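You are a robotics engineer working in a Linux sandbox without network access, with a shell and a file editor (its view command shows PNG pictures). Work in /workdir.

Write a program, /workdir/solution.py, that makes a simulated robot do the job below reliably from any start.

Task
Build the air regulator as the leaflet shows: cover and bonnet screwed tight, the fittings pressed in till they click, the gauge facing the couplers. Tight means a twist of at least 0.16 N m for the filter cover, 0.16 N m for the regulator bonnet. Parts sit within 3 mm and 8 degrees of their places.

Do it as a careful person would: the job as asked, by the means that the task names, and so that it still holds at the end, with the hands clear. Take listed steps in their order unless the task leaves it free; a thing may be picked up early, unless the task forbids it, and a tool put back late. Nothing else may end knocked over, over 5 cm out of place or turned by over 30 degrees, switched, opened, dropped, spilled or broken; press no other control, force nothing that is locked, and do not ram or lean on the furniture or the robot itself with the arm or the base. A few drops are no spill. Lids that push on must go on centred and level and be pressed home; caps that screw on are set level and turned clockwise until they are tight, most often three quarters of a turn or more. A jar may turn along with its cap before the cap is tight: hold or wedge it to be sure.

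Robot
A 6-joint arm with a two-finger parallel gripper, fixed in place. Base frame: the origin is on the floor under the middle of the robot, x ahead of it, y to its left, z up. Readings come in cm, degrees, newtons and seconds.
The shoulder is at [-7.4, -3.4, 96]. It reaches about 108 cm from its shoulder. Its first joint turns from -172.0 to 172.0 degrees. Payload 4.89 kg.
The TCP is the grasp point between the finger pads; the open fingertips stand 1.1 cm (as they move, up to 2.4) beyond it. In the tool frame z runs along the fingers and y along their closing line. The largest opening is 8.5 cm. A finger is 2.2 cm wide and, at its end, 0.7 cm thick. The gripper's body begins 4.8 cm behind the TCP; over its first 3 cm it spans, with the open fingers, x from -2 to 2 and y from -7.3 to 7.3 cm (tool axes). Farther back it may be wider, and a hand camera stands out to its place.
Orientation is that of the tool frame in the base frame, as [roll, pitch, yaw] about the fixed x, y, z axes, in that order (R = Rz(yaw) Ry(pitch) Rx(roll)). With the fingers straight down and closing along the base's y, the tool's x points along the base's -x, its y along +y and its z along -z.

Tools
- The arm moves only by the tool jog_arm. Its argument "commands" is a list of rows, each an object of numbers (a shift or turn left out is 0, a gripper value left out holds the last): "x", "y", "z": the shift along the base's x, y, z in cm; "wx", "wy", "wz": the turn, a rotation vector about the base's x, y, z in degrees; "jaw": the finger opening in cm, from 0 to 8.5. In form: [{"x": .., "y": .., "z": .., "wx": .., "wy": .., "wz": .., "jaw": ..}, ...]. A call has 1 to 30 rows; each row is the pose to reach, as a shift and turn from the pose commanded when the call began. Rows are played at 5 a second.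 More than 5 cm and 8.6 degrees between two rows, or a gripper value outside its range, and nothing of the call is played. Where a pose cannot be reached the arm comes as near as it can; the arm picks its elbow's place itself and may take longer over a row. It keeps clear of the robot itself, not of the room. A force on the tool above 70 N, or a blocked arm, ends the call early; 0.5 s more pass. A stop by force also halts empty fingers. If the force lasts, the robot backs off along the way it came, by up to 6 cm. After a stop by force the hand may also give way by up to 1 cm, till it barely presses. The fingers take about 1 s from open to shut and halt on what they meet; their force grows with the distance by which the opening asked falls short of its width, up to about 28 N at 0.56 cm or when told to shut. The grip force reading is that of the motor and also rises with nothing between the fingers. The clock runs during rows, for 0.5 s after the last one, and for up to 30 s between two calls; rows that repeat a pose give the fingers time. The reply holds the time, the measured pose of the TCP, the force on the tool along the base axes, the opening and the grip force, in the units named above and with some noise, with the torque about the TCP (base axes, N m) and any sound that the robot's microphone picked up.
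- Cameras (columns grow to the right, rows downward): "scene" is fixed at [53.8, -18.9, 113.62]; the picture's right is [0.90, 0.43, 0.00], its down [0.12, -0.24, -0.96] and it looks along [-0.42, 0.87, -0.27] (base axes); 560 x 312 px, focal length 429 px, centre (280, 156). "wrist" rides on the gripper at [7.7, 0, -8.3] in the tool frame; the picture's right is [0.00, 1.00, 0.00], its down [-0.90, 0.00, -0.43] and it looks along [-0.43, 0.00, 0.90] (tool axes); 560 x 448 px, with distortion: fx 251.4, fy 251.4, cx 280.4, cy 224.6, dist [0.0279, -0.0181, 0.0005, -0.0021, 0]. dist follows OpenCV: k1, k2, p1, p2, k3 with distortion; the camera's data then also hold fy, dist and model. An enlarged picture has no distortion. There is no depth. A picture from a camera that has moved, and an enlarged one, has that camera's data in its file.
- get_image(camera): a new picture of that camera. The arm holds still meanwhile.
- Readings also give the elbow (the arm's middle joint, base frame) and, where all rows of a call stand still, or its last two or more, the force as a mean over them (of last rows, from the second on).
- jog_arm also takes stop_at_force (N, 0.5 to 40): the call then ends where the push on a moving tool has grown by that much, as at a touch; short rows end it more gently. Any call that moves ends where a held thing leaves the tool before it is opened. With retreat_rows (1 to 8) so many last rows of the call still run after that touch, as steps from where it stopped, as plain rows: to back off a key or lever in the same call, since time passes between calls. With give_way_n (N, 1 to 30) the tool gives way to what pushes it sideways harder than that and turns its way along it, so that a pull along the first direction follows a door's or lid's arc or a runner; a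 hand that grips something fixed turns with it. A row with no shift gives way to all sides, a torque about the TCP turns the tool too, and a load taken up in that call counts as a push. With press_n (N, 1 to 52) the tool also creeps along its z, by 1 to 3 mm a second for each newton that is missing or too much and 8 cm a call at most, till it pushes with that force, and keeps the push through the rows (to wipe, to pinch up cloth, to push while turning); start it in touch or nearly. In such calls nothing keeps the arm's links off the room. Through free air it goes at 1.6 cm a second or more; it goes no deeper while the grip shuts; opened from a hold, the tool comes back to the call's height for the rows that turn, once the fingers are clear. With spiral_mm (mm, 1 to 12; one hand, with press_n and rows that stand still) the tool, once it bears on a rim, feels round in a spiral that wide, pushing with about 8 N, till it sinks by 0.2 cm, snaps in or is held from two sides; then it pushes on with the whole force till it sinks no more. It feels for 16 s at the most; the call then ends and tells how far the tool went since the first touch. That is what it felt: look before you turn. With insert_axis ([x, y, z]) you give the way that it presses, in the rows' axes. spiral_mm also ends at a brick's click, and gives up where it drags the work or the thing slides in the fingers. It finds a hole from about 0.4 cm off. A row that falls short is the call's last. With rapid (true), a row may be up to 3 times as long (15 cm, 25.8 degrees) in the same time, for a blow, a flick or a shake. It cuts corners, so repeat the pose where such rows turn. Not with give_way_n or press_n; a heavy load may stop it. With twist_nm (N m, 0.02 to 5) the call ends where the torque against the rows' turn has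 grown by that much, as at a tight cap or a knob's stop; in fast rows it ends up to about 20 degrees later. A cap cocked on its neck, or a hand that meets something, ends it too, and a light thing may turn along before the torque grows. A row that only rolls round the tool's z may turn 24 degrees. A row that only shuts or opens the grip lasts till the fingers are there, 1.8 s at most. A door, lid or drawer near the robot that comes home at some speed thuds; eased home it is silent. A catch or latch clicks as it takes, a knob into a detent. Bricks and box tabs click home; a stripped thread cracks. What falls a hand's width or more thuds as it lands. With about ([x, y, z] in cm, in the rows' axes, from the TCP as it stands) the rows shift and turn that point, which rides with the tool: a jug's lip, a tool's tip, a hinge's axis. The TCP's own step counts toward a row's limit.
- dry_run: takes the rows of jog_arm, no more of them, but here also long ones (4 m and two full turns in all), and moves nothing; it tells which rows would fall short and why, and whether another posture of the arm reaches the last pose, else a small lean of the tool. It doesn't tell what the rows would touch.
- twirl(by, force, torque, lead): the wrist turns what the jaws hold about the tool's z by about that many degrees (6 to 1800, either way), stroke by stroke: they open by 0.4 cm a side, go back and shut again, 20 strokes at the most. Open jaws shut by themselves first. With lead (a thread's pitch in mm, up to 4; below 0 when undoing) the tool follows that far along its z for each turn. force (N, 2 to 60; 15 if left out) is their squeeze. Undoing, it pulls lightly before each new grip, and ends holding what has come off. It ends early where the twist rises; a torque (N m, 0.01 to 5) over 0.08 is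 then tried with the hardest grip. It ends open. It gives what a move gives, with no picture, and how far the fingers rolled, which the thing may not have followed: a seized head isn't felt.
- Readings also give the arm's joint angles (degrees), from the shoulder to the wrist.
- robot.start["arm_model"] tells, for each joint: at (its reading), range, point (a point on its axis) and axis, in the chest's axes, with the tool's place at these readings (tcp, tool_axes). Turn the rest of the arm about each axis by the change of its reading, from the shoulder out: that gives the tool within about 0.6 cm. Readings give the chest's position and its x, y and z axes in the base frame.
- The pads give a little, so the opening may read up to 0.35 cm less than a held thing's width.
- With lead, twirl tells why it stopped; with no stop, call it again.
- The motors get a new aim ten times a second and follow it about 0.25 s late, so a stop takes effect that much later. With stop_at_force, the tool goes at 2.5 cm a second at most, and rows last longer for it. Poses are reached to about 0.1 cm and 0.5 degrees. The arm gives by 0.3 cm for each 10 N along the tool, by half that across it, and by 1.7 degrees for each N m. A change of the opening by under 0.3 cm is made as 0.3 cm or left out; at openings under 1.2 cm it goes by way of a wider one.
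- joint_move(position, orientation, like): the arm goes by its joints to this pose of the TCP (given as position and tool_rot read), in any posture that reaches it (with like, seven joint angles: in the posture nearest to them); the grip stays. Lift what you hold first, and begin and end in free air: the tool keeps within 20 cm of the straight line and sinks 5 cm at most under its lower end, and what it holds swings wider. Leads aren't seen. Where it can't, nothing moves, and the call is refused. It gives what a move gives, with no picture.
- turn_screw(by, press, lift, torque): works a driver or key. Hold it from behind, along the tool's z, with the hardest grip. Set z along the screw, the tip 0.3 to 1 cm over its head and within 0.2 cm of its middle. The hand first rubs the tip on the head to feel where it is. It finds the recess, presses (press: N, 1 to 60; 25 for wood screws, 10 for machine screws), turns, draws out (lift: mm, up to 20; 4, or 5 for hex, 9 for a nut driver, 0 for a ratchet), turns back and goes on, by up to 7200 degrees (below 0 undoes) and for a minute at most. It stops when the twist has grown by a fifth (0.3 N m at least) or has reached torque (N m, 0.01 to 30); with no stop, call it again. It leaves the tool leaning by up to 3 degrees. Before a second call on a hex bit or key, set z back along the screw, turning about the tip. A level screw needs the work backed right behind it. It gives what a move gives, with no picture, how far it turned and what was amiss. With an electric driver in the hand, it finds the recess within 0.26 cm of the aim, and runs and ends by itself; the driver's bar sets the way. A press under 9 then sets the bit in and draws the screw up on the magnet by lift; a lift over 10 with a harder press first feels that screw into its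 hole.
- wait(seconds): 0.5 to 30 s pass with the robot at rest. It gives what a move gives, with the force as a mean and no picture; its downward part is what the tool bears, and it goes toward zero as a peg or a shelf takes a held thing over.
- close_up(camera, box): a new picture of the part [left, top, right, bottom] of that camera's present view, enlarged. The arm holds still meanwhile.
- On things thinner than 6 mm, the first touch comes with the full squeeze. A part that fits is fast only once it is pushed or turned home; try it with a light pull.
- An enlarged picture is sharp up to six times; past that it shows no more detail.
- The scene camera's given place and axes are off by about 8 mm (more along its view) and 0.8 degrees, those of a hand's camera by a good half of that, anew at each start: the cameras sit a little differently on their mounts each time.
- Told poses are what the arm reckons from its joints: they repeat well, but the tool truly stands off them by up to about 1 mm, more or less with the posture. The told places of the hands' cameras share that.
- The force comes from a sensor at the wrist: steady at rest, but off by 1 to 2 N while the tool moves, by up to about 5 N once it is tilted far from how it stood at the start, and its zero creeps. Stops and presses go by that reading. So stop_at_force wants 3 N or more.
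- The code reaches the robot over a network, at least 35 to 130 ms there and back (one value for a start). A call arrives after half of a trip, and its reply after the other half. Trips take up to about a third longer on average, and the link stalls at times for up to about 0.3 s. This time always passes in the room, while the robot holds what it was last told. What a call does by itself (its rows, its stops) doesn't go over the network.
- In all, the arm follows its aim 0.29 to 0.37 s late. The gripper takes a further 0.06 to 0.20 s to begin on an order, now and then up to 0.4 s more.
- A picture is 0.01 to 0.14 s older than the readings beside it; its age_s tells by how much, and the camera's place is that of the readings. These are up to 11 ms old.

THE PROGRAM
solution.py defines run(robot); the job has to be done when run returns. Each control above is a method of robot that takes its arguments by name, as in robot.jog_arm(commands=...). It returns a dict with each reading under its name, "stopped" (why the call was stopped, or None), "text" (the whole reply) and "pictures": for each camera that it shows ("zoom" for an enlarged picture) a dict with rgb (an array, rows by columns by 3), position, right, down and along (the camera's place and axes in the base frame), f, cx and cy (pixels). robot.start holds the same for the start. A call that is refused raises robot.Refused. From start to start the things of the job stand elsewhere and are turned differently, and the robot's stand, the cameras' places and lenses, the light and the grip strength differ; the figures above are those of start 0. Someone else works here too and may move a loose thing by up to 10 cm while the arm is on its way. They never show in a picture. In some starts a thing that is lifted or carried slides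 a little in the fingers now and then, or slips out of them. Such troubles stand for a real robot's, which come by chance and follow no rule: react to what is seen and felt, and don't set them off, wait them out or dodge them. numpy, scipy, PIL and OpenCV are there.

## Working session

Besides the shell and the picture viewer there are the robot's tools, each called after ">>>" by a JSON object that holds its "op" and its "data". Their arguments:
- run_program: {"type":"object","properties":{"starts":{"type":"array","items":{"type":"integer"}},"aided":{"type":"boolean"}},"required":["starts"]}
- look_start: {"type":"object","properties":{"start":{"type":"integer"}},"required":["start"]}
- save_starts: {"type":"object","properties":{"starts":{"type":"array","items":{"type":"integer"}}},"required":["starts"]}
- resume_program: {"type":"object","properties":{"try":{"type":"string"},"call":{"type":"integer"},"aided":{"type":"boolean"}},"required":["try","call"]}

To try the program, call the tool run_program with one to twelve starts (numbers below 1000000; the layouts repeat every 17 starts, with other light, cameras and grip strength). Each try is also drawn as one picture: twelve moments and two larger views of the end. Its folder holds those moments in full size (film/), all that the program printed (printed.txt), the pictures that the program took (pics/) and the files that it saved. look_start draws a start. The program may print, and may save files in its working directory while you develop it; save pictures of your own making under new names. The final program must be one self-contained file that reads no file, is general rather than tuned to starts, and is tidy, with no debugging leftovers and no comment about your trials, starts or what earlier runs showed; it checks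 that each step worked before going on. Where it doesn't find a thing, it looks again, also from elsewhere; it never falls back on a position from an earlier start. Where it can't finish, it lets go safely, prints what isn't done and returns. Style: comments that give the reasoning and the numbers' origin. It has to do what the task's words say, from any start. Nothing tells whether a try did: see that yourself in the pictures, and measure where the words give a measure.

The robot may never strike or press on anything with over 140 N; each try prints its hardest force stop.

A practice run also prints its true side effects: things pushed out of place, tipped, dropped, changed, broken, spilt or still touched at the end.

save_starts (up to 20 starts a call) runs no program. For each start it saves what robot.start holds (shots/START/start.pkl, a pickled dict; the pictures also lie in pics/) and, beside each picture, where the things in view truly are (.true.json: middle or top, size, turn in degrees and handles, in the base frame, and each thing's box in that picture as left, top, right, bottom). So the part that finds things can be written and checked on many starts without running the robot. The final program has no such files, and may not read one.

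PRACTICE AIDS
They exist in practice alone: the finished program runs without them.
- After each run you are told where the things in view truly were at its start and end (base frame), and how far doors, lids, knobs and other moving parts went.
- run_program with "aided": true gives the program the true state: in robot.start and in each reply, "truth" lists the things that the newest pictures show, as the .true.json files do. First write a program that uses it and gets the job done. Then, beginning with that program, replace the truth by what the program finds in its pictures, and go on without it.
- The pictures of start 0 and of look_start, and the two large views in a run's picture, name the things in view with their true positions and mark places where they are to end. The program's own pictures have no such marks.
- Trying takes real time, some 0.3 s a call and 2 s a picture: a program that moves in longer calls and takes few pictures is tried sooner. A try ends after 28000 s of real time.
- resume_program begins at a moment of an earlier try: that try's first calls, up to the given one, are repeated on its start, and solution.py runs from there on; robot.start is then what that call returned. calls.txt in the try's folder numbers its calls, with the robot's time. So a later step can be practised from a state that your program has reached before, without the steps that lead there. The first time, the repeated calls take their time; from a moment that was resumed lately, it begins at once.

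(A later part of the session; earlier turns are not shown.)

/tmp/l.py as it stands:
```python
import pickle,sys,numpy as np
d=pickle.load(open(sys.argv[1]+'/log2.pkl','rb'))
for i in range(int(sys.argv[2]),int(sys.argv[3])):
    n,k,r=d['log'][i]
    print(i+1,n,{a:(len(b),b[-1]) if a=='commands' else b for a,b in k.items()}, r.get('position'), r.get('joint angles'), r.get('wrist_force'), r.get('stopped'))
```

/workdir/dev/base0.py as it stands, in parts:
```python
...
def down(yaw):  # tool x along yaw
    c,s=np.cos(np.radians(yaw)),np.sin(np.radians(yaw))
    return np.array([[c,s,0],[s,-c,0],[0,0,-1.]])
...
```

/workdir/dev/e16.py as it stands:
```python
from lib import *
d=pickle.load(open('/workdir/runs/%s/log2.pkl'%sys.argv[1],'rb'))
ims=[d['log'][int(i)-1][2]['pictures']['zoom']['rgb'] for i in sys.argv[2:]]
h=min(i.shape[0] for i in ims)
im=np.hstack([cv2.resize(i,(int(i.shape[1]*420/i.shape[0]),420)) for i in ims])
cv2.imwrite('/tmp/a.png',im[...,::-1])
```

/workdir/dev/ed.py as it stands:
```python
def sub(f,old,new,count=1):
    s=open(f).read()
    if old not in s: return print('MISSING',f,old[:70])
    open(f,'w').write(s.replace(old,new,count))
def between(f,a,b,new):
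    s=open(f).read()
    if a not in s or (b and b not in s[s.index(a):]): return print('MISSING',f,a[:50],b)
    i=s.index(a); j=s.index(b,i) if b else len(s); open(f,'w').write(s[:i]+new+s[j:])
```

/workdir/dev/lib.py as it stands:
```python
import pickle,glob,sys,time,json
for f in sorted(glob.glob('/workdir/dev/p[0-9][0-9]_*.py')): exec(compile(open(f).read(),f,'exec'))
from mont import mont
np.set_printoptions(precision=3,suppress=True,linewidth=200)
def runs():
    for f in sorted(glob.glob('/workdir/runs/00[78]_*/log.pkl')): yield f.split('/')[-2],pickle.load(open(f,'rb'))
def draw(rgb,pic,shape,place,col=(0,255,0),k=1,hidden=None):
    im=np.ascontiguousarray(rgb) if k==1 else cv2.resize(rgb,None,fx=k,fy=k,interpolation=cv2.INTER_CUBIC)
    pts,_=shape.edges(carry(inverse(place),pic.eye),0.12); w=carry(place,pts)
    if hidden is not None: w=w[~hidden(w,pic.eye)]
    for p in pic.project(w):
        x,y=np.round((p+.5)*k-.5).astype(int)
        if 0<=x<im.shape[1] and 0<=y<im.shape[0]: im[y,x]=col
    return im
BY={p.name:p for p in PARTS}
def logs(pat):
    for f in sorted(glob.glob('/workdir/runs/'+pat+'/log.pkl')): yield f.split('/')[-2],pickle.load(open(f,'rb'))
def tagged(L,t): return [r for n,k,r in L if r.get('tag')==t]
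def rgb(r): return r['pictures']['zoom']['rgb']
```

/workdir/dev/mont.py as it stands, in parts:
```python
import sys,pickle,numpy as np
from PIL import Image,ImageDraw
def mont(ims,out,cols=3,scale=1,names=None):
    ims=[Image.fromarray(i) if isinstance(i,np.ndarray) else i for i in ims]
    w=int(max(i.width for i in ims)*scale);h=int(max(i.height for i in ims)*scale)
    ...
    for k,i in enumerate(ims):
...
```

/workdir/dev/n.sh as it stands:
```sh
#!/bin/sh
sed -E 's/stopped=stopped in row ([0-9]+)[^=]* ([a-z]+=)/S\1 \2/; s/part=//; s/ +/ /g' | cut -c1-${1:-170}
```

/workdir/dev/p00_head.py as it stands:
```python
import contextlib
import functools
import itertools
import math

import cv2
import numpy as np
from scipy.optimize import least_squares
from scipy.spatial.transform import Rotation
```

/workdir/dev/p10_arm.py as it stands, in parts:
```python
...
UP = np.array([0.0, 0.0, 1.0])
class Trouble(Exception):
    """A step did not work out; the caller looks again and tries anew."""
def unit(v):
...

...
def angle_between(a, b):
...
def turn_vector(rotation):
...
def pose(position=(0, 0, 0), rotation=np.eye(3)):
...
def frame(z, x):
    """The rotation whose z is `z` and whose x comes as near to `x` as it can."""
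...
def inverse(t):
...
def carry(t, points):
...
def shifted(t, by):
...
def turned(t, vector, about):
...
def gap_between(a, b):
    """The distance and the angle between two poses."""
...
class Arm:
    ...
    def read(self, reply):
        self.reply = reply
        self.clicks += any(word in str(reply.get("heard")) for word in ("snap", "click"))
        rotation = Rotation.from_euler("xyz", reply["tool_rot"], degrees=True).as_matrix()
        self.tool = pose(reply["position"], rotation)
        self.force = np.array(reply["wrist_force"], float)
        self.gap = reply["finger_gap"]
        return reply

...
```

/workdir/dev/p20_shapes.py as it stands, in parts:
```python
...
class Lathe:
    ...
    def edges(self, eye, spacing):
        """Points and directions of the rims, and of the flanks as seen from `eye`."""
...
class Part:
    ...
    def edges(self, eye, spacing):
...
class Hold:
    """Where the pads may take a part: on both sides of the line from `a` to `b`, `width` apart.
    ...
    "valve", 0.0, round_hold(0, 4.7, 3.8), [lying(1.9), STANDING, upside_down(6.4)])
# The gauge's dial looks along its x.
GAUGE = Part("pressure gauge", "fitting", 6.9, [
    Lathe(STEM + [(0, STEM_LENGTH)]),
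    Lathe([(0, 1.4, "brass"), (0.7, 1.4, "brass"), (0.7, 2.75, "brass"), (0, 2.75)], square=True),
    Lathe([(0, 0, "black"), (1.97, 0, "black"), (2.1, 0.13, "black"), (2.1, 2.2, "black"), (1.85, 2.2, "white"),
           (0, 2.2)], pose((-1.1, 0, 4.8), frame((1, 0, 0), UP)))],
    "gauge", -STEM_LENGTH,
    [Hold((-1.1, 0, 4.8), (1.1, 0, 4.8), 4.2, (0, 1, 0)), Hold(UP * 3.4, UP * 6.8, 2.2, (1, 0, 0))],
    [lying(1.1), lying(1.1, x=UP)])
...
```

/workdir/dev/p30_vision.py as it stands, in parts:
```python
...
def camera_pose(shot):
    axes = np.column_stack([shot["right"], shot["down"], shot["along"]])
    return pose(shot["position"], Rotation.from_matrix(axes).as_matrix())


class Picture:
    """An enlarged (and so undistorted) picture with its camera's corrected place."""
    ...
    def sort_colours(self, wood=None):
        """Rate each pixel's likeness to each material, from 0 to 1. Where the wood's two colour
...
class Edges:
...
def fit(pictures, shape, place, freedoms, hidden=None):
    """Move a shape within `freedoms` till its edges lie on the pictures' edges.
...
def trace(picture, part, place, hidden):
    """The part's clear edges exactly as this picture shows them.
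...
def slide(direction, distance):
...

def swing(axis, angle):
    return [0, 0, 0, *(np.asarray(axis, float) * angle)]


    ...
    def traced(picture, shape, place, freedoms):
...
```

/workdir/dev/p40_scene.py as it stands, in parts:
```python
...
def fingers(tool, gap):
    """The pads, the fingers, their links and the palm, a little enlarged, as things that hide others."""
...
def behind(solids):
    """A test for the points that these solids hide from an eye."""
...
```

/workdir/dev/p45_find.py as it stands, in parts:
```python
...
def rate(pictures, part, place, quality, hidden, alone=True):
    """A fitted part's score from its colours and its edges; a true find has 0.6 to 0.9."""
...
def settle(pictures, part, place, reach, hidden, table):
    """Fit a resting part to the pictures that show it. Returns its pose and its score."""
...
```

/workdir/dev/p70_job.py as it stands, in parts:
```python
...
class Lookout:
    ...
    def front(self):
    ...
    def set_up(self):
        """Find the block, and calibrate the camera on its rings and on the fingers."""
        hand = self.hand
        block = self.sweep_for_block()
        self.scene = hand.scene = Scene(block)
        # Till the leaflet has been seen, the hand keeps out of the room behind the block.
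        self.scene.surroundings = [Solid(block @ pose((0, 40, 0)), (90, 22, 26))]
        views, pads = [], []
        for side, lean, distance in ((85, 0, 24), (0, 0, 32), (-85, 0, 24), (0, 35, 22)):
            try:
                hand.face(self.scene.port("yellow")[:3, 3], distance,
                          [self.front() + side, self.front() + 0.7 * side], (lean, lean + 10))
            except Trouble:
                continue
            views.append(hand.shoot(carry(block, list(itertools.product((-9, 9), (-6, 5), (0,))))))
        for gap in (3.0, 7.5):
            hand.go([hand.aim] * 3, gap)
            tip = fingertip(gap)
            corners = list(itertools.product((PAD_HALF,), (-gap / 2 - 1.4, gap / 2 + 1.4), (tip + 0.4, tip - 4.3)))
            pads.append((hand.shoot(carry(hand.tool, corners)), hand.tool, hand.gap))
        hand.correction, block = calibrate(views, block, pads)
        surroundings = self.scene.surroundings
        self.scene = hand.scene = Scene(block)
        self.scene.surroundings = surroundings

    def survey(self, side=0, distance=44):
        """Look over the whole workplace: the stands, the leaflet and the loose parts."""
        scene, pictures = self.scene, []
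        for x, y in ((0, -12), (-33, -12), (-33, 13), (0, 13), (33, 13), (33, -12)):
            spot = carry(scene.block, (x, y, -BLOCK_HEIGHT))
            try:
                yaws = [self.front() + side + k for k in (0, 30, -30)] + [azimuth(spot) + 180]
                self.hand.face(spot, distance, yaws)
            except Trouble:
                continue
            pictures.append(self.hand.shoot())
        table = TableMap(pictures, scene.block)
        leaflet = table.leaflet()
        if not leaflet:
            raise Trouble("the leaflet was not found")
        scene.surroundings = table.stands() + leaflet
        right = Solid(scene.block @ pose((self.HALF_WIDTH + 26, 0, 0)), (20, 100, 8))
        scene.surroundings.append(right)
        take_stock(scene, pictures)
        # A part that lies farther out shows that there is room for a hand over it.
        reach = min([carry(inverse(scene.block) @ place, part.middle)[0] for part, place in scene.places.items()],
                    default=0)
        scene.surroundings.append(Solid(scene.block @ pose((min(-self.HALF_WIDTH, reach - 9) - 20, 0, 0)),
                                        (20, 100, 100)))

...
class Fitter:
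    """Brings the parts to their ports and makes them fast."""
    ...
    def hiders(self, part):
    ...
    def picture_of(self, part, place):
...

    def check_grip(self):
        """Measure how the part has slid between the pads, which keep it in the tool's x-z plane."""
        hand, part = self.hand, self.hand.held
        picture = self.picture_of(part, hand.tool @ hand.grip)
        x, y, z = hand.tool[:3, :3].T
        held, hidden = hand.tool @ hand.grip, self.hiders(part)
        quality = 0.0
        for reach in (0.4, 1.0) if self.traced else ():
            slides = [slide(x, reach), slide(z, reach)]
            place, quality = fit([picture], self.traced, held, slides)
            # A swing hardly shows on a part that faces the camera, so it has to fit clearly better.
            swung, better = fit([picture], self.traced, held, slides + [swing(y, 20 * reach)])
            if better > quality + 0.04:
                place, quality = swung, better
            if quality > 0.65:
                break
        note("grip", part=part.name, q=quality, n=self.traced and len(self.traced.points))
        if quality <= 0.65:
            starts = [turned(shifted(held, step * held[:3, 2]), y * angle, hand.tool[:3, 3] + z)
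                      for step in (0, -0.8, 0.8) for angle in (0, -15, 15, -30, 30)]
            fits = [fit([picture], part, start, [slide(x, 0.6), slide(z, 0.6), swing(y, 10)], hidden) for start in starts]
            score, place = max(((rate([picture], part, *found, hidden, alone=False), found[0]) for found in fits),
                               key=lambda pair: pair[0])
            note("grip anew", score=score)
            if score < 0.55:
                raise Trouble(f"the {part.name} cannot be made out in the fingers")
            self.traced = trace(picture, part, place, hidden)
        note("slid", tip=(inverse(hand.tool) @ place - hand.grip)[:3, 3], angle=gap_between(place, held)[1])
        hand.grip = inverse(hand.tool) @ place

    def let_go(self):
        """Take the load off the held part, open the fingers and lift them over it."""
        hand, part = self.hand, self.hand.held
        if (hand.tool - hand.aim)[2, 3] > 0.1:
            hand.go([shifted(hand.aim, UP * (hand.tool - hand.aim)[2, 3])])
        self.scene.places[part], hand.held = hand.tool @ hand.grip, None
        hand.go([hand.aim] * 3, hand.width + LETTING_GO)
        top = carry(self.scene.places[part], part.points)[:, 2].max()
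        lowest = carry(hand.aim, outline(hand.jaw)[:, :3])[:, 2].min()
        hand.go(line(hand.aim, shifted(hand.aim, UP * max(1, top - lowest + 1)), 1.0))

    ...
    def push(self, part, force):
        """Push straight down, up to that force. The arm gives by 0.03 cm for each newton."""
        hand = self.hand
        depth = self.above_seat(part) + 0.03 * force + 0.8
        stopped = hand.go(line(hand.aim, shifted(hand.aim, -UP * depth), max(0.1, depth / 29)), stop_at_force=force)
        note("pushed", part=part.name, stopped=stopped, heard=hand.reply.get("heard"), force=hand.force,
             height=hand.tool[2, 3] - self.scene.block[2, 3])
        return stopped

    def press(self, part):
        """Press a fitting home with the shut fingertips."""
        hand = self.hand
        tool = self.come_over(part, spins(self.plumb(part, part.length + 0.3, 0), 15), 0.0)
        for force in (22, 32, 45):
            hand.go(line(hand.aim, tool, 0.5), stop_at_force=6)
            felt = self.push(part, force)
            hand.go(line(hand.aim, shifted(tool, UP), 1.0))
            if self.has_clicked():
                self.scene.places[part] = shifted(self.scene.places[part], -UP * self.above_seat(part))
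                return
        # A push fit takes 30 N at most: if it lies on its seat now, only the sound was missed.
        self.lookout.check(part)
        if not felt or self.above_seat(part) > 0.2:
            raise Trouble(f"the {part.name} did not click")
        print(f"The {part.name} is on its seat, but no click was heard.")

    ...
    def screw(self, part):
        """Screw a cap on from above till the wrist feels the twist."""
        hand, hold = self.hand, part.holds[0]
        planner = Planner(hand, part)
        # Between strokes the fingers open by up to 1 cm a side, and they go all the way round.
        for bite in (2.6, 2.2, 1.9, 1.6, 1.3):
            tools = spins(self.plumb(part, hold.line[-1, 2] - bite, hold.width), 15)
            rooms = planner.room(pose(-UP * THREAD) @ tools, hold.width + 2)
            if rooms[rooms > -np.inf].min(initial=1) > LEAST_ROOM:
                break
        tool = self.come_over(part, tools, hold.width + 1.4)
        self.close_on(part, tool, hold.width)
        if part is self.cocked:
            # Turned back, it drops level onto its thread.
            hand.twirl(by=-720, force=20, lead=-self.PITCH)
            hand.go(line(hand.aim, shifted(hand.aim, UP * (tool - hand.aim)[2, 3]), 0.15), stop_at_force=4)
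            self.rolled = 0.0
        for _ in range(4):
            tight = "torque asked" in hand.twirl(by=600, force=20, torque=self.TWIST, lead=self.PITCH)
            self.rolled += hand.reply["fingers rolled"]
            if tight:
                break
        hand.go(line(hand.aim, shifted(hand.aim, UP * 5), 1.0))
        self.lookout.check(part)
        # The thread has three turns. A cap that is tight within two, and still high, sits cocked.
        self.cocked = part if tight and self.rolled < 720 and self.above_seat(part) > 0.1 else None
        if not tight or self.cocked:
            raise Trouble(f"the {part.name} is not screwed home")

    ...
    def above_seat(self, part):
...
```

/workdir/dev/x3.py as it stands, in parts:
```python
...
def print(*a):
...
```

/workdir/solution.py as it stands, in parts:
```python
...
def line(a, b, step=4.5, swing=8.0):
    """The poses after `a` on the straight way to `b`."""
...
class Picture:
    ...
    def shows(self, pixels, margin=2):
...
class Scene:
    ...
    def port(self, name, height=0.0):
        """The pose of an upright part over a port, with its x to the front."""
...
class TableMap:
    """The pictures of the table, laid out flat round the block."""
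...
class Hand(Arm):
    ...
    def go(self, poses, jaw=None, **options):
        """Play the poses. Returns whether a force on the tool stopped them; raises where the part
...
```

```bash
cd /workdir/dev; rm -f /tmp/a.png; ./n.sh 190 < ../runs/026_start32/notes.txt | awk '$1>=180 && $1<=196'; python /tmp/l.py 026_start32 186 203 | cut -c1-200; grep -h -B1 -A8 "grip anew" ../runs/0[12]*/notes.txt | grep -E "grip|slid|lowered|spiral" | ./n.sh 130 | head -70; grep -h " slid " ../runs/0[12]*/notes.txt | wc -l
```

```text
181 516 plan pressure gauge picks=440 score=2.96 lean=40 bite=1.85 place=@[56.84, 66.32, 75.15] z[-0.7, 0.71, 0.0]
183 525 hover pressure gauge score=0.92 distance=0.20 angle=0.67 place=@[56.71, 66.48, 75.15] z[-0.71, 0.7, 0.0] TRUE [54.5, 68.7, 75.1] yaw -135.0 tilt 90 err [-0.24, 0.21, 0.05]
186 531 closed gap=4.20 width=4.20 force=[0.1, 1.2, 0.8]
189 536 block q=0.41 found=False shift=[0.17, -0.06, 0.0] turn=0.00
193 543 block q=0.61 found=True shift=[0.02, -0.0, 0.0] turn=0.76
195 546 block q=0.53 found=True shift=[-0.13, 0.01, 0.0] turn=0.26
196 546 grip pressure gauge q=0.58 n=195 TRUE [45.5, 63.6, 84.4] yaw 157.0 tilt 4
196 546 grip anew score=0.73
196 546 slid tip=[-0.88, 0.0, 0.68] angle=12.27
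215 562 grip safety valve q=0.00 n=None TRUE [32.5, 56.5, 83.8] yaw -33.0 tilt 1
215 562 grip anew score=0.83
215 562 slid tip=[0.05, 0.0, 0.01] angle=0.48
217 568 lowered safety valve S17 height=-0.36 force=[0.7, 0.7, 2.9]
243 683 grip pressure gauge q=0.53 n=225 TRUE [35.3, 60.4, 84.3] yaw 164.0 tilt 14
243 683 grip anew score=0.58
243 683 slid tip=[0.27, -0.0, -0.99] angle=13.06
246 689 grip pressure gauge q=0.83 n=227 TRUE [35.5, 60.6, 85.6] yaw -125.0 tilt 4
246 689 slid tip=[0.03, -0.0, -0.02] angle=0.00
248 694 lowered pressure gauge S15 height=0.05 force=[-2.4, 0.3, 1.0]
250 700 spiral height=-1.16 force=[-3.0, 0.5, 3.0] text=stopped in row 2: it sank and bears again, or is held from two sides; 
168 481 grip pressure gauge q=0.53 n=208 TRUE [28.4, 60.6, 84.2] yaw -146.0 tilt 3
168 481 grip anew score=0.71
168 481 slid tip=[-0.27, 0.0, 0.34] angle=5.20
171 484 grip pressure gauge q=0.94 n=224 TRUE [28.4, 60.5, 84.3] yaw -146.0 tilt 5
171 484 slid tip=[-0.0, 0.0, -0.0] angle=0.00
173 488 lowered pressure gauge S14 height=0.07 force=[-1.4, 0.2, 0.4]
175 508 spiral height=-0.36 force=[1.9, 0.2, 6.3] text=None
179 510 grip pressure gauge q=0.60 n=224 TRUE [28.4, 60.1, 84.3] yaw -148.0 tilt 22
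179 510 grip anew score=0.76
179 510 slid tip=[0.83, -0.0, -1.34] angle=19.99
182 513 grip pressure gauge q=0.75 n=219 TRUE [28.3, 60.5, 84.4] yaw -126.0 tilt 9
182 513 slid tip=[0.01, 0.0, 0.0] angle=0.00
184 518 lowered pressure gauge S14 height=0.05 force=[-2.0, -0.3, -0.6]
186 537 spiral height=-0.12 force=[-4.6, 4.6, 7.7] text=None
217 572 grip pressure gauge q=0.60 n=182 TRUE [46.4, 64.1, 84.4] yaw 154.0 tilt 3
217 572 grip anew score=0.76
217 572 slid tip=[0.09, 0.0, -0.05] angle=2.98
220 575 grip pressure gauge q=0.87 n=245 TRUE [46.2, 64.1, 84.4] yaw 154.0 tilt 6
220 575 slid tip=[0.0, 0.0, -0.0] angle=0.00
222 580 lowered pressure gauge S15 height=-0.18 force=[0.8, -2.4, 1.6]
224 587 spiral height=-1.37 force=[1.7, -2.2, 1.8] text=stopped in row 2: it sank and bears again, or is held from two sides; 
196 546 grip pressure gauge q=0.58 n=195 TRUE [45.5, 63.6, 84.4] yaw 157.0 tilt 4
196 546 grip anew score=0.73
196 546 slid tip=[-0.88, 0.0, 0.68] angle=12.27
199 549 grip pressure gauge q=0.86 n=183 TRUE [45.2, 63.2, 84.3] yaw 157.0 tilt 13
199 549 slid tip=[-0.01, 0.0, 0.01] angle=0.00
201 554 lowered pressure gauge S13 height=0.03 force=[-0.4, -2.5, 1.9]
203 574 spiral height=-3.36 force=[0.5, -2.1, 3.0] text=stopped in row 2: it sank and bears again, or is held from two sides; 
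452Traceback (most recent call last):
  File "/tmp/l.py", line 2, in <module>
    d=pickle.load(open(sys.argv[1]+'/log2.pkl','rb'))
                  ~~~~^^^^^^^^^^^^^^^^^^^^^^^^^^^^^^
FileNotFoundError: [Errno 2] No such file or directory: '026_start32/log2.pkl'
```

```bash
cd /workdir/dev; rm -f /tmp/a.png; python /tmp/l.py ../runs/026_start32 184 203 | cut -c1-220; grep -H "grip part=pressure" ../runs/0[12]*/notes.txt | sed 's/..\/runs\///; s/\/notes.txt//; s/part=pressure gauge//' | awk '{print $1,$2,$5,$6,$12,$13,$14,$15}' | paste - - - | cut -c1-220; python e16.py 026_start32 187 196 199
```

```text
185 jog_arm {'commands': (13, {'x': 0.0, 'y': 0.0, 'z': -6.3913, 'wx': 0.0, 'wy': 0.0, 'wz': 0.0}), 'stop_at_force': 6} [53.0, 70.41, 76.69] [57.4, 73.0, 0.0, 33.9, 96.6, 128.7, -74.2] [0.2, 1.2, 0.2] None
186 jog_arm {'commands': (3, {'x': 0.0, 'y': 0.0, 'z': 0.0, 'wx': 0.0, 'wy': 0.0, 'wz': 0.0, 'jaw': 3.2})} [52.99, 70.41, 76.71] [57.5, 72.9, 0.0, 33.9, 96.6, 128.7, -74.2] [0.1, 1.2, 0.8] None
187 close_up {'camera': 'wrist', 'box': [196, 211, 373, 353]} None None None None
188 jog_arm {'commands': (19, {'x': -5.8612, 'y': -6.7157, 'z': 9.7781, 'wx': 36.0669, 'wy': 84.1882, 'wz': 33.8218})} [47.11, 63.65, 86.47] [37.9, 68.5, 0.0, 25.5, 51.2, 61.4, -152.2] [-0.8, -1.5, 1.0] None
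189 close_up {'camera': 'wrist', 'box': [130, 25, 430, 264]} None None None None
190 jog_arm {'commands': (19, {'x': -8.8954, 'y': 2.3861, 'z': 11.4921, 'wx': -37.9827, 'wy': -23.7018, 'wz': -109.917})} [38.19, 66.04, 97.98] [52.8, 29.0, 0.0, 81.2, 121.8, 87.8, -11.3] [-0.1, -0.8, -0.7] None
191 close_up {'camera': 'wrist', 'box': [147, 56, 415, 271]} None None None None
192 jog_arm {'commands': (6, {'x': 10.808, 'y': -5.2141, 'z': 0.0371, 'wx': 0.0, 'wy': 0.0, 'wz': 0.0})} [49.0, 60.84, 97.98] [43.1, 30.2, 0.0, 79.2, 120.8, 86.1, -20.4] [-0.7, -0.6, -0.4] None
193 close_up {'camera': 'wrist', 'box': [271, 53, 545, 272]} None None None None
194 jog_arm {'commands': (7, {'x': -4.1061, 'y': 1.3338, 'z': -11.542, 'wx': 34.7641, 'wy': -15.1574, 'wz': 3.8999})} [44.88, 62.2, 86.49] [40.7, 39.5, 0.0, 110.4, 196.4, 69.6, -18.2] [0.2, -2.6, 0.9] None
195 close_up {'camera': 'wrist', 'box': [160, 37, 444, 264]} None None None None
196 close_up {'camera': 'wrist', 'box': [169, 185, 419, 385]} None None None None
197 jog_arm {'commands': (3, {'x': -0.0637, 'y': 0.1201, 'z': 0.1341, 'wx': -11.1459, 'wy': 4.5353, 'wz': -0.2304})} [44.84, 62.28, 86.62] [42.4, 35.4, 0.0, 106.0, 176.5, 74.7, -20.5] [0.8, -2.0, -0.1] None
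198 close_up {'camera': 'wrist', 'box': [170, 65, 425, 269]} None None None None
199 close_up {'camera': 'wrist', 'box': [172, 199, 413, 392]} None None None None
200 jog_arm {'commands': (1, {'x': -0.0165, 'y': 0.0514, 'z': 0.0, 'wx': -0.2346, 'wy': -0.0151, 'wz': -0.1211})} [44.81, 62.38, 86.59] [42.5, 35.6, 0.0, 105.9, 176.6, 74.7, -20.4] [0.4, -1.9, 0.2] None
201 jog_arm {'commands': (17, {'x': 0.0, 'y': 0.0, 'z': -5.0211, 'wx': 0.0, 'wy': 0.0, 'wz': 0.0}), 'stop_at_force': 4} [44.87, 62.34, 82.6] [42.4, 40.1, 0.0, 106.2, 181.3, 74.6, -20.4] [-0.4, -2.5, 1.9] stopped in row 1
202 jog_arm {'commands': (10, {'x': 0.0, 'y': 0.0, 'z': -0.9775, 'wx': 0.0, 'wy': 0.0, 'wz': 0.0}), 'stop_at_force': 13} [44.89, 62.36, 82.57] [42.4, 40.1, 0.0, 106.1, 181.2, 74.6, -20.5] [0.0, -2.4, 2.2] stopped in row 
203 jog_arm {'commands': (2, {'x': 0.0, 'y': 0.0, 'z': 0.0, 'wx': 0.0, 'wy': 0.0, 'wz': 0.0}), 'press_n': 12, 'spiral_mm': 4, 'insert_axis': [0, 0, -1]} [44.86, 63.18, 79.32] [43.3, 43.1, 0.0, 102.4, 175.3, 75.8, -19.5] 
015_start2:169 497 n=200 TRUE tilt 0  	016_start17:168 479 n=214 TRUE tilt 0  	016_start18:171 471 n=293 TRUE tilt 0  
016_start20:167 479 n=212 TRUE tilt 0  	016_start21:183 500 n=202 TRUE tilt 0  	016_start22:168 467 n=216 TRUE tilt 1  
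016_start23:166 487 n=204 TRUE tilt 0  	016_start23:169 489 n=204 TRUE tilt 3  	016_start24:169 480 n=198 TRUE tilt 1  
016_start25:210 613 n=294 TRUE tilt 1  	020_start26:205 559 n=207 TRUE tilt 0  	020_start27:210 571 n=209 TRUE tilt 1  
020_start28:235 657 n=225 TRUE tilt 0  	020_start28:243 683 n=225 TRUE tilt 14  	020_start28:246 689 n=227 TRUE tilt 4  
020_start29:255 689 n=203 TRUE tilt 0  	022_start30:184 531 n=212 TRUE tilt 1  	022_start31:169 492 n=220 TRUE tilt 0  
024_start30:186 530 n=211 TRUE tilt 1  	024_start33:361 877 n=205 TRUE tilt 1  	024_start34:168 481 n=208 TRUE tilt 3  
024_start34:171 484 n=224 TRUE tilt 5  	024_start34:179 510 n=224 TRUE tilt 22  	024_start34:182 513 n=219 TRUE tilt 9  
024_start34:190 540 n=219 TRUE tilt 11  	024_start34:214 604 n=205 TRUE tilt 0  	024_start35:186 513 n=220 TRUE tilt 0  
024_start36:172 512 n=210 TRUE tilt 0  	024_start37:170 494 n=197 TRUE tilt 0  	024_start38:172 492 n=201 TRUE tilt 0  
025_start32:217 572 n=182 TRUE tilt 3  	025_start32:220 575 n=245 TRUE tilt 6  	025_start33:168 478 n=210 TRUE tilt 1  
025_start35:170 472 n=279 TRUE tilt 1  	025_start36:170 502 n=211 TRUE tilt 0  	025_start37:172 496 n=203 TRUE tilt 0  
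025_start39:182 515 n=209 TRUE tilt 0  	025_start40:167 497 n=190 TRUE tilt 0  	025_start41:187 503 n=208 TRUE tilt 0  
026_start32:196 546 n=195 TRUE tilt 4  	026_start32:199 549 n=183 TRUE tilt 13  	026_start32:259 688 n=203 TRUE tilt 1  
026_start42:181 536 n=300 TRUE tilt 0  	026_start43:193 517 n=201 TRUE tilt 1  	026_start44:169 495 n=196 TRUE tilt 0  
026_start45:176 512 n=218 TRUE tilt 0  	026_start46:179 505 n=199 TRUE tilt 1  	026_start47:184 543 n=212 TRUE tilt 0  
026_start48:170 492 n=216 TRUE tilt 0  		
```

View /tmp/a.png

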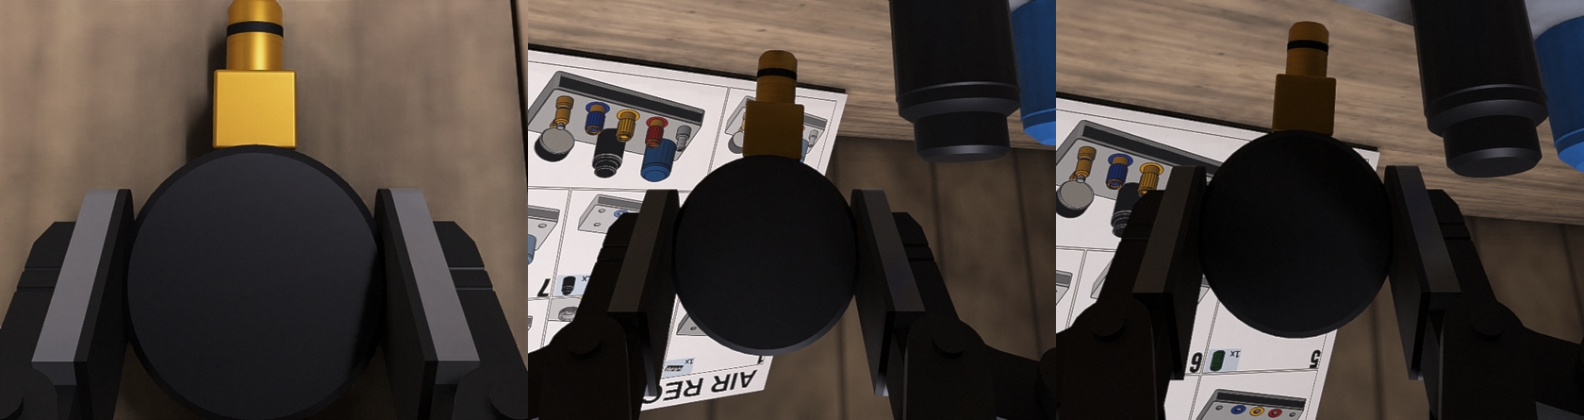

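```bash
cd /workdir/dev; cat > /tmp/e.py <<'EOF'
from ed import *
sub('p30_vision.py','''def swing(axis, angle):
    return [0, 0, 0, *(np.asarray(axis, float) * angle)]
''','''def swing(axis, angle, lever=(0, 0, 0)):
    """`lever` leads from the pivot to the shape's middle."""
    vector = np.asarray(axis, float) * angle
    return [*np.cross(np.radians(vector), lever), *vector]
''')
sub('p20_shapes.py','''# The gauge's dial looks along its x.
''','''# The gauge's dial looks along its x.
DIAL = UP * 4.8  # the middle of its case
''')
between('p70_job.py','    def check_grip(self):','    def let_go(self):','''    def check_grip(self):
        """Measure how the part has slid between the pads, which keep it in the tool's x-z plane."""
        hand, part = self.hand, self.hand.held
        held, hidden = hand.tool @ hand.grip, self.hiders(part)
        picture = self.picture_of(part, held)
        x, y, z = hand.tool[:3, :3].T

        def slides(shape, reach):
            # The gauge's round case can also roll between the pads.
            roll = swing(held[:3, 0], 20 * reach, held[:3, :3] @ (shape.middle - DIAL))
            return [slide(x, reach), slide(z, reach)] + [roll] * (part is GAUGE)

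        quality = 0.0
        for reach in (0.4, 1.0) if self.traced else ():
            place, quality = fit([picture], self.traced, held, slides(self.traced, reach))
            # A swing hardly shows on a part that faces the camera, so it has to fit clearly better.
            swung, better = fit([picture], self.traced, held, slides(self.traced, reach) + [swing(y, 20 * reach)])
            if better > quality + 0.04:
                place, quality = swung, better
            if quality > 0.65:
                break
        note("grip", part=part.name, q=quality, n=self.traced and len(self.traced.points))
        if quality <= 0.65:
            starts = [turned(shifted(held, step * held[:3, 2]), y * angle, hand.tool[:3, 3] + z)
                      for step in (0, -0.8, 0.8) for angle in (0, -15, 15, -30, 30)]
            fits = [fit([picture], part, start, slides(part, 0.6) + [swing(y, 10)], hidden) for start in starts]
            score, place = max(((rate([picture], part, *found, hidden, alone=False), found[0]) for found in fits),
                               key=lambda pair: pair[0])
            note("grip anew", score=score)
            if score < 0.55:
                raise Trouble(f"the {part.name} cannot be made out in the fingers")
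            self.traced = trace(picture, part, place, hidden)
        note("slid", tip=(inverse(hand.tool) @ place - hand.grip)[:3, 3], angle=gap_between(place, held)[1])
        hand.grip = inverse(hand.tool) @ place

''')
EOF
PYTHONPATH=. python /tmp/e.py
cat > e21.py <<'EOF'
from lib import *
import re,types
N=[]
def note(w,**k): N.append((w,k))
want=sys.argv[1]
for f in sorted(glob.glob('/workdir/runs/0[12]*/notes.txt')):
    run=f.split('/')[-2]
    if run[:3] in('015','017','018','019','021','023') or len(sys.argv)>2 and run not in sys.argv[2:]: continue
    txt=open(f).read()
    if 'grip part='+want not in txt: continue
    d=pickle.load(open(f.replace('notes.txt','log2.pkl'),'rb')); L=d['log']; part=BY[want]
    def toolof(r): return pose(r['position'],Rotation.from_euler('xyz',r['tool_rot'],degrees=True).as_matrix())
    mount=inverse(toolof(d['start']))@camera_pose(d['start']['pictures']['wrist'])
    def pic(i):
        p=Picture(L[i-1][2]['pictures']['zoom'],d['correction']); p.sort_colours(d['wood']); return p
    F=None;found=None
    for l in txt.splitlines():
        i=int(l.split()[0])
        m=re.search(r'hover part=(.*) score.*place=@(\[.*?\]) z(\[.*?\])',l)
        if m:
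            found=None;F=None
            if m[1]==want:
                p=pic(i); z=unit(eval(m[3]))
                c=[settle([p],part,pose(eval(m[2]),frame(z,x)),0.3,behind([]),eval(m[2])[2]-1.1) for x in (UP,-UP)]
                found=max(c,key=lambda q:q[1])[0]
        m=re.search(r'closed gap=(\S+) width=(\S+)',l)
        if m and found is not None and abs(float(m[1])-float(m[2]))<.3:
            p=pic(i+1); tool=p.told@inverse(mount)
            h=types.SimpleNamespace(tool=tool,gap=float(m[1]),held=part)
            F=Fitter.__new__(Fitter); F.hand=h; F.hiders=lambda part:behind(fingers(h.tool,h.gap))
            g=inverse(tool)@found; g[1,3]-=carry(g,part.middle)[1]; h.grip=g
            F.traced=trace(p,part,tool@g,F.hiders(part)); found=None
        m=re.search(r'grip part=(.*) q=(\S+).*TRUE (\[.*?\]) yaw (\S+) tilt (\d+)',l)
        if m and F and m[1]==want:
            p=pic(i); h.tool=p.told@inverse(mount); F.picture_of=lambda a,b:p; N.clear(); g0=h.grip; t0=time.time()
            try: F.check_grip()
            except Trouble as e: print(e)
            pl=h.tool@h.grip; rel=turn_vector((inverse(g0)@h.grip)[:3,:3])
            print(run,i,'old q',m[2],'q %.2f'%N[0][1]['q'],'anew %.2f'%N[1][1]['score'] if N[1][0]=='grip anew' else '','turn',rel.round(1),'tip',(h.grip-g0)[:3,3].round(2),'tilt %.1f true %s'%(angle_between(pl[:3,2],UP),m[5]),'err',(carry(pl,part.middle)-eval(m[3])).round(2),'%.1fs'%(time.time()-t0))
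EOF
python e21.py "pressure gauge" 2>&1 | cut -c1-170
```

```text
Traceback (most recent call last):
  File "/workdir/dev/e21.py", line 36, in <module>
    try: F.check_grip()
         ~~~~~~~~~~~~^^
  File "/workdir/dev/p70_job.py", line 293, in check_grip
    note("grip", part=part.name, q=quality, n=self.traced and len(self.traced.points))
    ^^^^
NameError: name 'note' is not defined. Did you mean: 'None'?
```

```bash
cd /workdir/dev; sed -i 's/^want=sys.argv\[1\]/import lib; lib.note=note\nwant=sys.argv[1]/' e21.py; python e21.py "pressure gauge" 2>&1 | cut -c1-170
```

```text
016_start17 168 old q 0.87 q 0.86  turn [ 0. -0. -0.] tip [-0.    0.    0.01] tilt 0.5 true 0 err [0.06 0.01 0.07] 0.1s
016_start18 171 old q 0.85 q 0.85  turn [ 0.  0. -0.] tip [-0.01  0.    0.  ] tilt 0.3 true 0 err [ 0.03 -0.02  0.01] 0.2s
016_start20 167 old q 0.84 q 0.86  turn [ 0. -0.  0.] tip [-0.02  0.    0.04] tilt 0.3 true 0 err [ 0.03 -0.07  0.01] 0.1s
016_start21 183 old q 0.85 q 0.89  turn [ 0.1  0.  -0. ] tip [-0.02  0.01  0.03] tilt 0.6 true 0 err [ 0.03  0.03 -0.02] 0.1s
016_start22 168 old q 0.90 q 0.84  turn [-0.2  0.  -0. ] tip [ 0.   -0.01  0.01] tilt 0.5 true 1 err [-0.07 -0.03  0.  ] 0.2s
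016_start23 166 old q 0.79 q 0.84  turn [ 0.1 -0.  -0. ] tip [-0.03  0.01  0.04] tilt 0.1 true 0 err [-0.    0.04 -0.03] 0.1s
016_start23 169 old q 0.76 q 0.82  turn [ 0. -0.  0.] tip [-0.    0.    0.01] tilt 3.2 true 3 err [-0.    0.04 -0.02] 0.1s
016_start24 169 old q 0.87 q 0.91  turn [-0. -0.  0.] tip [-0.02 -0.    0.03] tilt 0.5 true 1 err [-0.06 -0.    0.04] 0.1s
016_start25 210 old q 0.79 q 0.79  turn [-0. -0.  0.] tip [-0.02 -0.    0.03] tilt 0.7 true 1 err [-0.02 -0.01  0.01] 0.1s
020_start26 205 old q 0.88 q 0.90  turn [ 0.1 -0.   0. ] tip [-0.02  0.01  0.03] tilt 0.1 true 0 err [ 0.12 -0.03 -0.01] 0.1s
020_start27 210 old q 0.90 q 0.88  turn [-0.1  0.  -0. ] tip [-0.01 -0.    0.02] tilt 0.5 true 1 err [ 0.11 -0.08  0.04] 0.1s
020_start28 235 old q 0.83 q 0.85  turn [-0.1 -0.  -0. ] tip [-0.03 -0.    0.04] tilt 0.4 true 0 err [-0.01  0.05 -0.  ] 0.1s
020_start28 243 old q 0.53 q 0.73  turn [ 3.3 13.4 -0.2] tip [ 0.32  0.28 -1.11] tilt 14.1 true 14 err [-0.02  0.06  0.04] 0.1s
020_start28 246 old q 0.83 q 0.73  turn [ 0.1 -0.  -0. ] tip [0.01 0.01 0.  ] tilt 3.9 true 4 err [ 0.02  0.07 -0.01] 0.1s
020_start29 255 old q 0.92 q 0.89  turn [0. 0. 0.] tip [-0.02  0.    0.02] tilt 0.5 true 0 err [ 0.1  -0.1   0.05] 0.1s
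022_start30 184 old q 0.88 q 0.85  turn [-0.2  0.   0. ] tip [-0.02 -0.01  0.03] tilt 0.8 true 1 err [-0.04 -0.05  0.04] 0.1s
022_start31 169 old q 0.89 q 0.89  turn [-0.1 -0.   0. ] tip [-0.01 -0.    0.02] tilt 0.4 true 0 err [ 0.01 -0.12  0.13] 0.1s
024_start30 186 old q 0.81 q 0.88  turn [-0.3  0.   0. ] tip [-0.02 -0.02  0.03] tilt 0.6 true 1 err [-0.05 -0.09 -0.04] 0.1s
024_start33 361 old q 0.91 q 0.91  turn [ 0. -0. -0.] tip [-0.02  0.    0.04] tilt 0.6 true 1 err [ 0.02 -0.05  0.11] 0.1s
024_start34 168 old q 0.53 q 0.86  turn [ 3. -0.  0.] tip [0.04 0.25 0.12] tilt 3.5 true 3 err [-0.    0.05  0.03] 0.1s
024_start34 171 old q 0.94 q 0.83  turn [-0. -0. -0.] tip [-0. -0. -0.] tilt 5.7 true 5 err [-0.02  0.06  0.05] 0.1s
024_start34 179 old q 0.60 q 0.71  turn [ 5.4  9.  -0.7] tip [ 0.11  0.45 -0.75] tilt 16.7 true 22 err [-0.15  0.27  0.12] 0.1s
024_start34 182 old q 0.75 q 0.83  turn [ 0.2  5.3 -0.8] tip [ 0.37  0.02 -0.41] tilt 8.7 true 9 err [0.03 0.03 0.04] 0.1s
024_start34 190 old q 0.73 q 0.86  turn [ 1.9 -0.   0. ] tip [-0.16  0.16 -0.07] tilt 11.0 true 11 err [0.08 0.01 0.05] 0.1s
024_start34 214 old q 0.84 q 0.84  turn [-0.2 -0.  -0. ] tip [-0.   -0.02  0.01] tilt 0.2 true 0 err [ 0.05 -0.04  0.06] 0.1s
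024_start35 186 old q 0.82 q 0.83  turn [ 0.3 -0.   0. ] tip [-0.03  0.02  0.05] tilt 0.7 true 0 err [-0.07 -0.04 -0.07] 0.1s
024_start36 172 old q 0.84 q 0.86  turn [-0.1  0.  -0. ] tip [-0.03 -0.01  0.06] tilt 0.2 true 0 err [ 0.05 -0.08 -0.01] 0.2s
024_start37 170 old q 0.79 q 0.84  turn [ 0. -0.  0.] tip [-0.02  0.    0.04] tilt 0.3 true 0 err [ 0.   -0.1  -0.07] 0.2s
024_start38 172 old q 0.73 q 0.80  turn [-0.4  0.   0. ] tip [-0.   -0.04  0.02] tilt 0.1 true 0 err [0.13 0.19 0.06] 0.1s
025_start32 217 old q 0.60 q 0.83  turn [-3.2  0.   0. ] tip [ 0.02 -0.27  0.12] tilt 2.9 true 3 err [-0.23  0.13 -0.03] 0.1s
025_start32 220 old q 0.87 q 0.82  turn [-0. -0. -0.] tip [ 0.01 -0.   -0.01] tilt 4.6 true 6 err [-0.2   0.1   0.01] 0.1s
025_start33 168 old q 0.90 q 0.90  turn [0. 0. 0.] tip [-0.02  0.    0.03] tilt 0.7 true 1 err [ 0.09 -0.07  0.09] 0.1s
025_start35 170 old q 0.81 q 0.81  turn [ 0.2 -0.  -0. ] tip [-0.01  0.01  0.01] tilt 0.3 true 1 err [-0.01 -0.07 -0.01] 0.1s
025_start36 170 old q 0.83 q 0.84  turn [-0.1 -0.  -0. ] tip [-0.04 -0.01  0.06] tilt 0.4 true 0 err [ 0.04 -0.1  -0.03] 0.1s
025_start37 172 old q 0.84 q 0.85  turn [ 0.1  0.  -0. ] tip [-0.03  0.    0.05] tilt 0.3 true 0 err [-0.   -0.1  -0.07] 0.1s
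025_start39 182 old q 0.78 q 0.80  turn [-0.1  0.   0. ] tip [ 0.   -0.01  0.01] tilt 0.5 true 0 err [ 0.08 -0.06 -0.01] 0.1s
025_start40 167 old q 0.83 q 0.87  turn [0. 0. 0.] tip [-0.02  0.    0.02] tilt 0.3 true 0 err [0.08 0.08 0.  ] 0.1s
025_start41 187 old q 0.89 q 0.90  turn [ 0. -0.  0.] tip [-0.04  0.    0.05] tilt 0.5 true 0 err [-0.01 -0.    0.04] 0.1s
026_start32 196 old q 0.58 q 0.87  turn [4.2 0.  0. ] tip [0.01 0.35 0.07] tilt 4.2 true 4 err [-0.24  0.07 -0.02] 0.1s
026_start32 199 old q 0.86 q 0.88  turn [0.1 0.  0. ] tip [-0.01  0.01  0.  ] tilt 12.9 true 13 err [-0.15  0.14 -0.08] 0.1s
026_start32 259 old q 0.86 q 0.86  turn [ 0.  0. -0.] tip [-0.02  0.    0.04] tilt 0.8 true 1 err [-0.23  0.16  0.  ] 0.1s
026_start42 181 old q 0.92 q 0.92  turn [0.1 0.  0. ] tip [-0.02  0.01  0.02] tilt 0.5 true 0 err [ 0.   -0.05  0.05] 0.1s
026_start43 193 old q 0.87 q 0.87  turn [ 0.1 -0.   0. ] tip [-0.03  0.01  0.04] tilt 0.8 true 1 err [-0.09 -0.04  0.14] 0.1s
026_start44 169 old q 0.85 q 0.85  turn [ 0.  0. -0.] tip [-0.02  0.    0.02] tilt 0.4 true 0 err [-0.02  0.14  0.06] 0.1s
026_start45 176 old q 0.86 q 0.85  turn [ 0.1 -0.   0. ] tip [0.   0.01 0.  ] tilt 0.6 true 0 err [-0.07 -0.09  0.1 ] 0.1s
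026_start46 179 old q 0.88 q 0.88  turn [ 0.1 -0.   0. ] tip [-0.03  0.01  0.04] tilt 0.5 true 1 err [-0.03  0.03  0.06] 0.1s
026_start47 184 old q 0.83 q 0.85  turn [-0.2  0.   0. ] tip [-0.02 -0.02  0.02] tilt 0.5 true 0 err [-0.02 -0.14  0.08] 0.1s
026_start48 170 old q 0.88 q 0.88  turn [ 0. -0. -0.] tip [-0.02  0.    0.03] tilt 0.5 true 0 err [-0.03 -0.08  0.05] 0.1s
```

```bash
cd /workdir/dev; python - <<'EOF'
import glob,re
for f in sorted(glob.glob('/workdir/runs/0[12]*/notes.txt')):
    ls=open(f).read().splitlines()
    for i,l in enumerate(ls):
        m=re.search(r'grip part=(.*) q=(\S+) n=(\S+) TRUE.*tilt (\d+)',l)
        if m and m[1]!='pressure gauge':
            s=[x for x in ls[i+1:i+3] if ' slid ' in x]
            if not s: print(f[14:25],l); continue
            t=re.search(r'tip=(\[.*\]) angle=(\S+)',s[0]); tip=max(map(abs,eval(t[1])))
            if int(m[4])>=2 or float(m[2])<0.72 or tip>0.12 or float(t[2])>1.5: print(f[14:25],l.split()[0],m[1],'q',m[2],'n',m[3],'true tilt',m[4],'est',t[1],t[2])
EOF
```

```text
016_start20 135 regulator bonnet q 0.91 n 245 true tilt 3 est [0.02, -0.0, -0.1] 1.82
016_start21 215 safety valve q 0.00 n None true tilt 1 est [0.05, 0.0, 0.01] 0.48
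016_start22 242 hose nipple q 0.87 n 126 true tilt 1 est [-0.13, -0.0, 0.06] 0.06
016_start25 102 filter cover q 0.89 n 110 true tilt 0 est [-0.22, 0.0, 0.14] 1.18
016_start25 154 coil spring q 0.81 n 38 true tilt 1 est [-0.06, 0.0, -0.15] 3.16
016_start25 157 coil spring q 0.80 n 38 true tilt 3 est [-0.02, 0.0, 0.02] 0.03
016_start25 341 blue coupler q 0.79 n 184 true tilt 0 est [0.04, 0.0, -0.08] 1.84
020_start26 394 red coupler q 0.87 n 197 true tilt 4 est [-0.31, 0.0, 0.05] 2.39
020_start28 180 coil spring q 0.86 n 42 true tilt 180 est [-0.15, 0.0, 0.12] 1.36
020_start29 182 coil spring q 0.92 n 44 true tilt 180 est [-0.0, -0.0, -0.01] 0.00
024_start30 131 coil spring q 0.79 n 45 true tilt 1 est [-0.14, -0.0, 0.05] 2.14
024_start35 139 regulator bonnet q 0.86 n 228 true tilt 4 est [0.02, 0.0, -0.18] 2.83
024_start35 389 hose nipple q 0.75 n 110 true tilt 1 est [-0.1, 0.0, 0.15] 0.00
024_start38 61 filter cover q 0.77 n 142 true tilt 1 est [-0.15, 0.0, 0.12] 0.00
024_start38 137 regulator bonnet q 0.90 n 210 true tilt 5 est [0.09, 0.0, -0.25] 3.98
025_start32 176 regulator bonnet q 0.70 n 200 true tilt 7 est [0.27, -0.0, -0.52] 6.89
025_start41 155 regulator bonnet q 0.89 n 314 true tilt 2 est [0.06, -0.0, -0.13] 2.07
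026_start32 307 safety valve q 0.91 n 113 true tilt 3 est [-0.02, -0.0, 0.29] 2.59
026_start42 128 coil spring q 0.84 n 40 true tilt 0 est [-0.15, -0.0, 0.04] 2.32
026_start42 149 regulator bonnet q 0.88 n 258 true tilt 4 est [0.05, 0.0, -0.19] 2.97
026_start44 115 coil spring q 0.85 n 43 true tilt 0 est [-0.05, -0.0, 0.3] 0.00
026_start48 116 coil spring q 0.70 n 47 true tilt 0 est [-0.02, 0.0, 0.02] 0.00
```

```bash
cd /workdir/dev; cat > /tmp/e.py <<'EOF'
from ed import *
sub('p00_head.py','import contextlib\n','''"""Builds the air regulator as its leaflet shows.

The wrist camera is first calibrated on the block's coloured rings and on the fingers, and a
survey of the table tells where the parts, the stands and the leaflet are. Then, for each part
in the leaflet's order:

1. A close look gives its pose, by fitting its drawn shape to the picture's colours and edges.
2. A grasp is chosen that has room both on the table and at the port. Where there is none, the
   part is first laid down elsewhere.
3. Over the port, new pictures tell whether the block has moved or the part has slid; the part
   is then lowered by feel.
4. A cap is screwed on till the wrist feels the twist, a fitting is pressed till it clicks, and
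   the gauge is first turned to the front.

Each step is checked by sight, feel or sound. After a trouble the hand lays down what it holds,
looks for the part again and tries anew.
"""

import contextlib
''')
f='p70_job.py'
sub(f,'''        table = TableMap(pictures, scene.block)
        leaflet = table.leaflet()
''','''        table = TableMap(pictures, scene.block)
        leaflet = table.leaflet() if pictures else []
''')
sub(f,'''hand.reply["fingers rolled"]''','''hand.reply.get("fingers rolled", 0.0)''')
sub(f,'''        """Push straight down, up to that force. The arm gives by 0.03 cm for each newton."""
''','''        """Push straight down. Returns whether that force was reached."""
''')
sub(f,'''        depth = self.above_seat(part) + 0.03 * force + 0.8
        stopped = hand.go(line(hand.aim, shifted(hand.aim, -UP * depth), max(0.1, depth / 29)), stop_at_force=force)
        note("pushed", part=part.name, stopped=stopped, heard=hand.reply.get("heard"), force=hand.force,
             height=hand.tool[2, 3] - self.scene.block[2, 3])
        return stopped
''','''        depth = self.above_seat(part) + 0.03 * force + 0.8  # the arm gives by 0.03 cm for each newton
        return hand.go(line(hand.aim, shifted(hand.aim, -UP * depth), max(0.1, depth / 29)), stop_at_force=force)
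''')
sub(f,'''            felt = self.push(part, force)
''','''            felt = self.push(part, force)
            note("pushed", part=part.name, stopped=felt, heard=hand.reply.get("heard"), force=hand.force,
                 height=hand.tool[2, 3] - self.scene.block[2, 3])
''')
sub('p20_shapes.py','''pose((-1.1, 0, 4.8), frame((1, 0, 0), UP)))],''','''pose(DIAL - (1.1, 0, 0), frame((1, 0, 0), UP)))],''')
sub('p20_shapes.py','''[Hold((-1.1, 0, 4.8), (1.1, 0, 4.8), 4.2, (0, 1, 0)),''','''[Hold(DIAL - (1.1, 0, 0), DIAL + (1.1, 0, 0), 4.2, (0, 1, 0)),''')
EOF
PYTHONPATH=. python /tmp/e.py
cat > final.py <<'EOF'
import ast,glob,re,collections
src=''.join(open(f).read()+('\n' if not open(f).read().endswith('\n') else '') for f in sorted(glob.glob('/workdir/dev/p[0-9][0-9]_*.py')))
tree=ast.parse(src); drop=set()
for n in ast.walk(tree):
    if isinstance(n,ast.Expr) and isinstance(n.value,ast.Call) and getattr(n.value.func,'id','')=='note':
        drop|=set(range(n.lineno,n.end_lineno+1))
out='\n'.join(l for i,l in enumerate(src.split('\n'),1) if i not in drop)
out=re.sub(r'\n+(# -{70,}\n# [^-])',r'\n\n\n\1',out).rstrip('\n')+'\n'
open('/workdir/solution.py','w').write(out)
tree=ast.parse(out)
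assert 'note(' not in out
for i,l in enumerate(out.split('\n'),1):
    if len(l)>120: print('long',i,len(l),l.strip()[:60])
# unused locals, arguments, globals and attributes
for fn in ast.walk(tree):
    if isinstance(fn,ast.FunctionDef):
        loads={n.id for n in ast.walk(fn) if isinstance(n,ast.Name) and isinstance(n.ctx,ast.Load)}
        stores={n.id for n in ast.walk(fn) if isinstance(n,ast.Name) and isinstance(n.ctx,ast.Store)}|{a.arg for a in fn.args.args}
        for s in stores-loads-{'_','self'}: print('unused local',fn.name,s)
loads=collections.Counter([n.id for n in ast.walk(tree) if isinstance(n,ast.Name) and isinstance(n.ctx,ast.Load)]+[n.attr for n in ast.walk(tree) if isinstance(n,ast.Attribute) and isinstance(n.ctx,ast.Load)])
defs={n.name for n in ast.walk(tree) if isinstance(n,(ast.FunctionDef,ast.ClassDef))}|{n.attr for n in ast.walk(tree) if isinstance(n,ast.Attribute) and isinstance(n.ctx,ast.Store)}|{n.id for n in ast.walk(tree) if isinstance(n,ast.Name) and isinstance(n.ctx,ast.Store)}
print('never read:',sorted(d for d in defs if not loads[d] and not d.startswith('_')))
import builtins
names=defs|{a.arg for n in ast.walk(tree) if isinstance(n,ast.arguments) for a in n.args+n.kwonlyargs+[x for x in (n.vararg,n.kwarg) if x]}|{(a.asname or a.name) for n in ast.walk(tree) if isinstance(n,(ast.Import,ast.ImportFrom)) for a in n.names}|set(dir(builtins))|{n.name for n in ast.walk(tree) if isinstance(n,ast.ExceptHandler)}
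print('undefined:',{n.id for n in ast.walk(tree) if isinstance(n,ast.Name)}-names)
print(out.count('\n'),'lines')
EOF
python final.py
```

```text
long 1298 121 starts, goals = ([shifted(t, UP * max(0, self.cruising(t, sh
unused local edges spacing
unused local edges eye
never read: ['run']
undefined: set()
2237 lines
```

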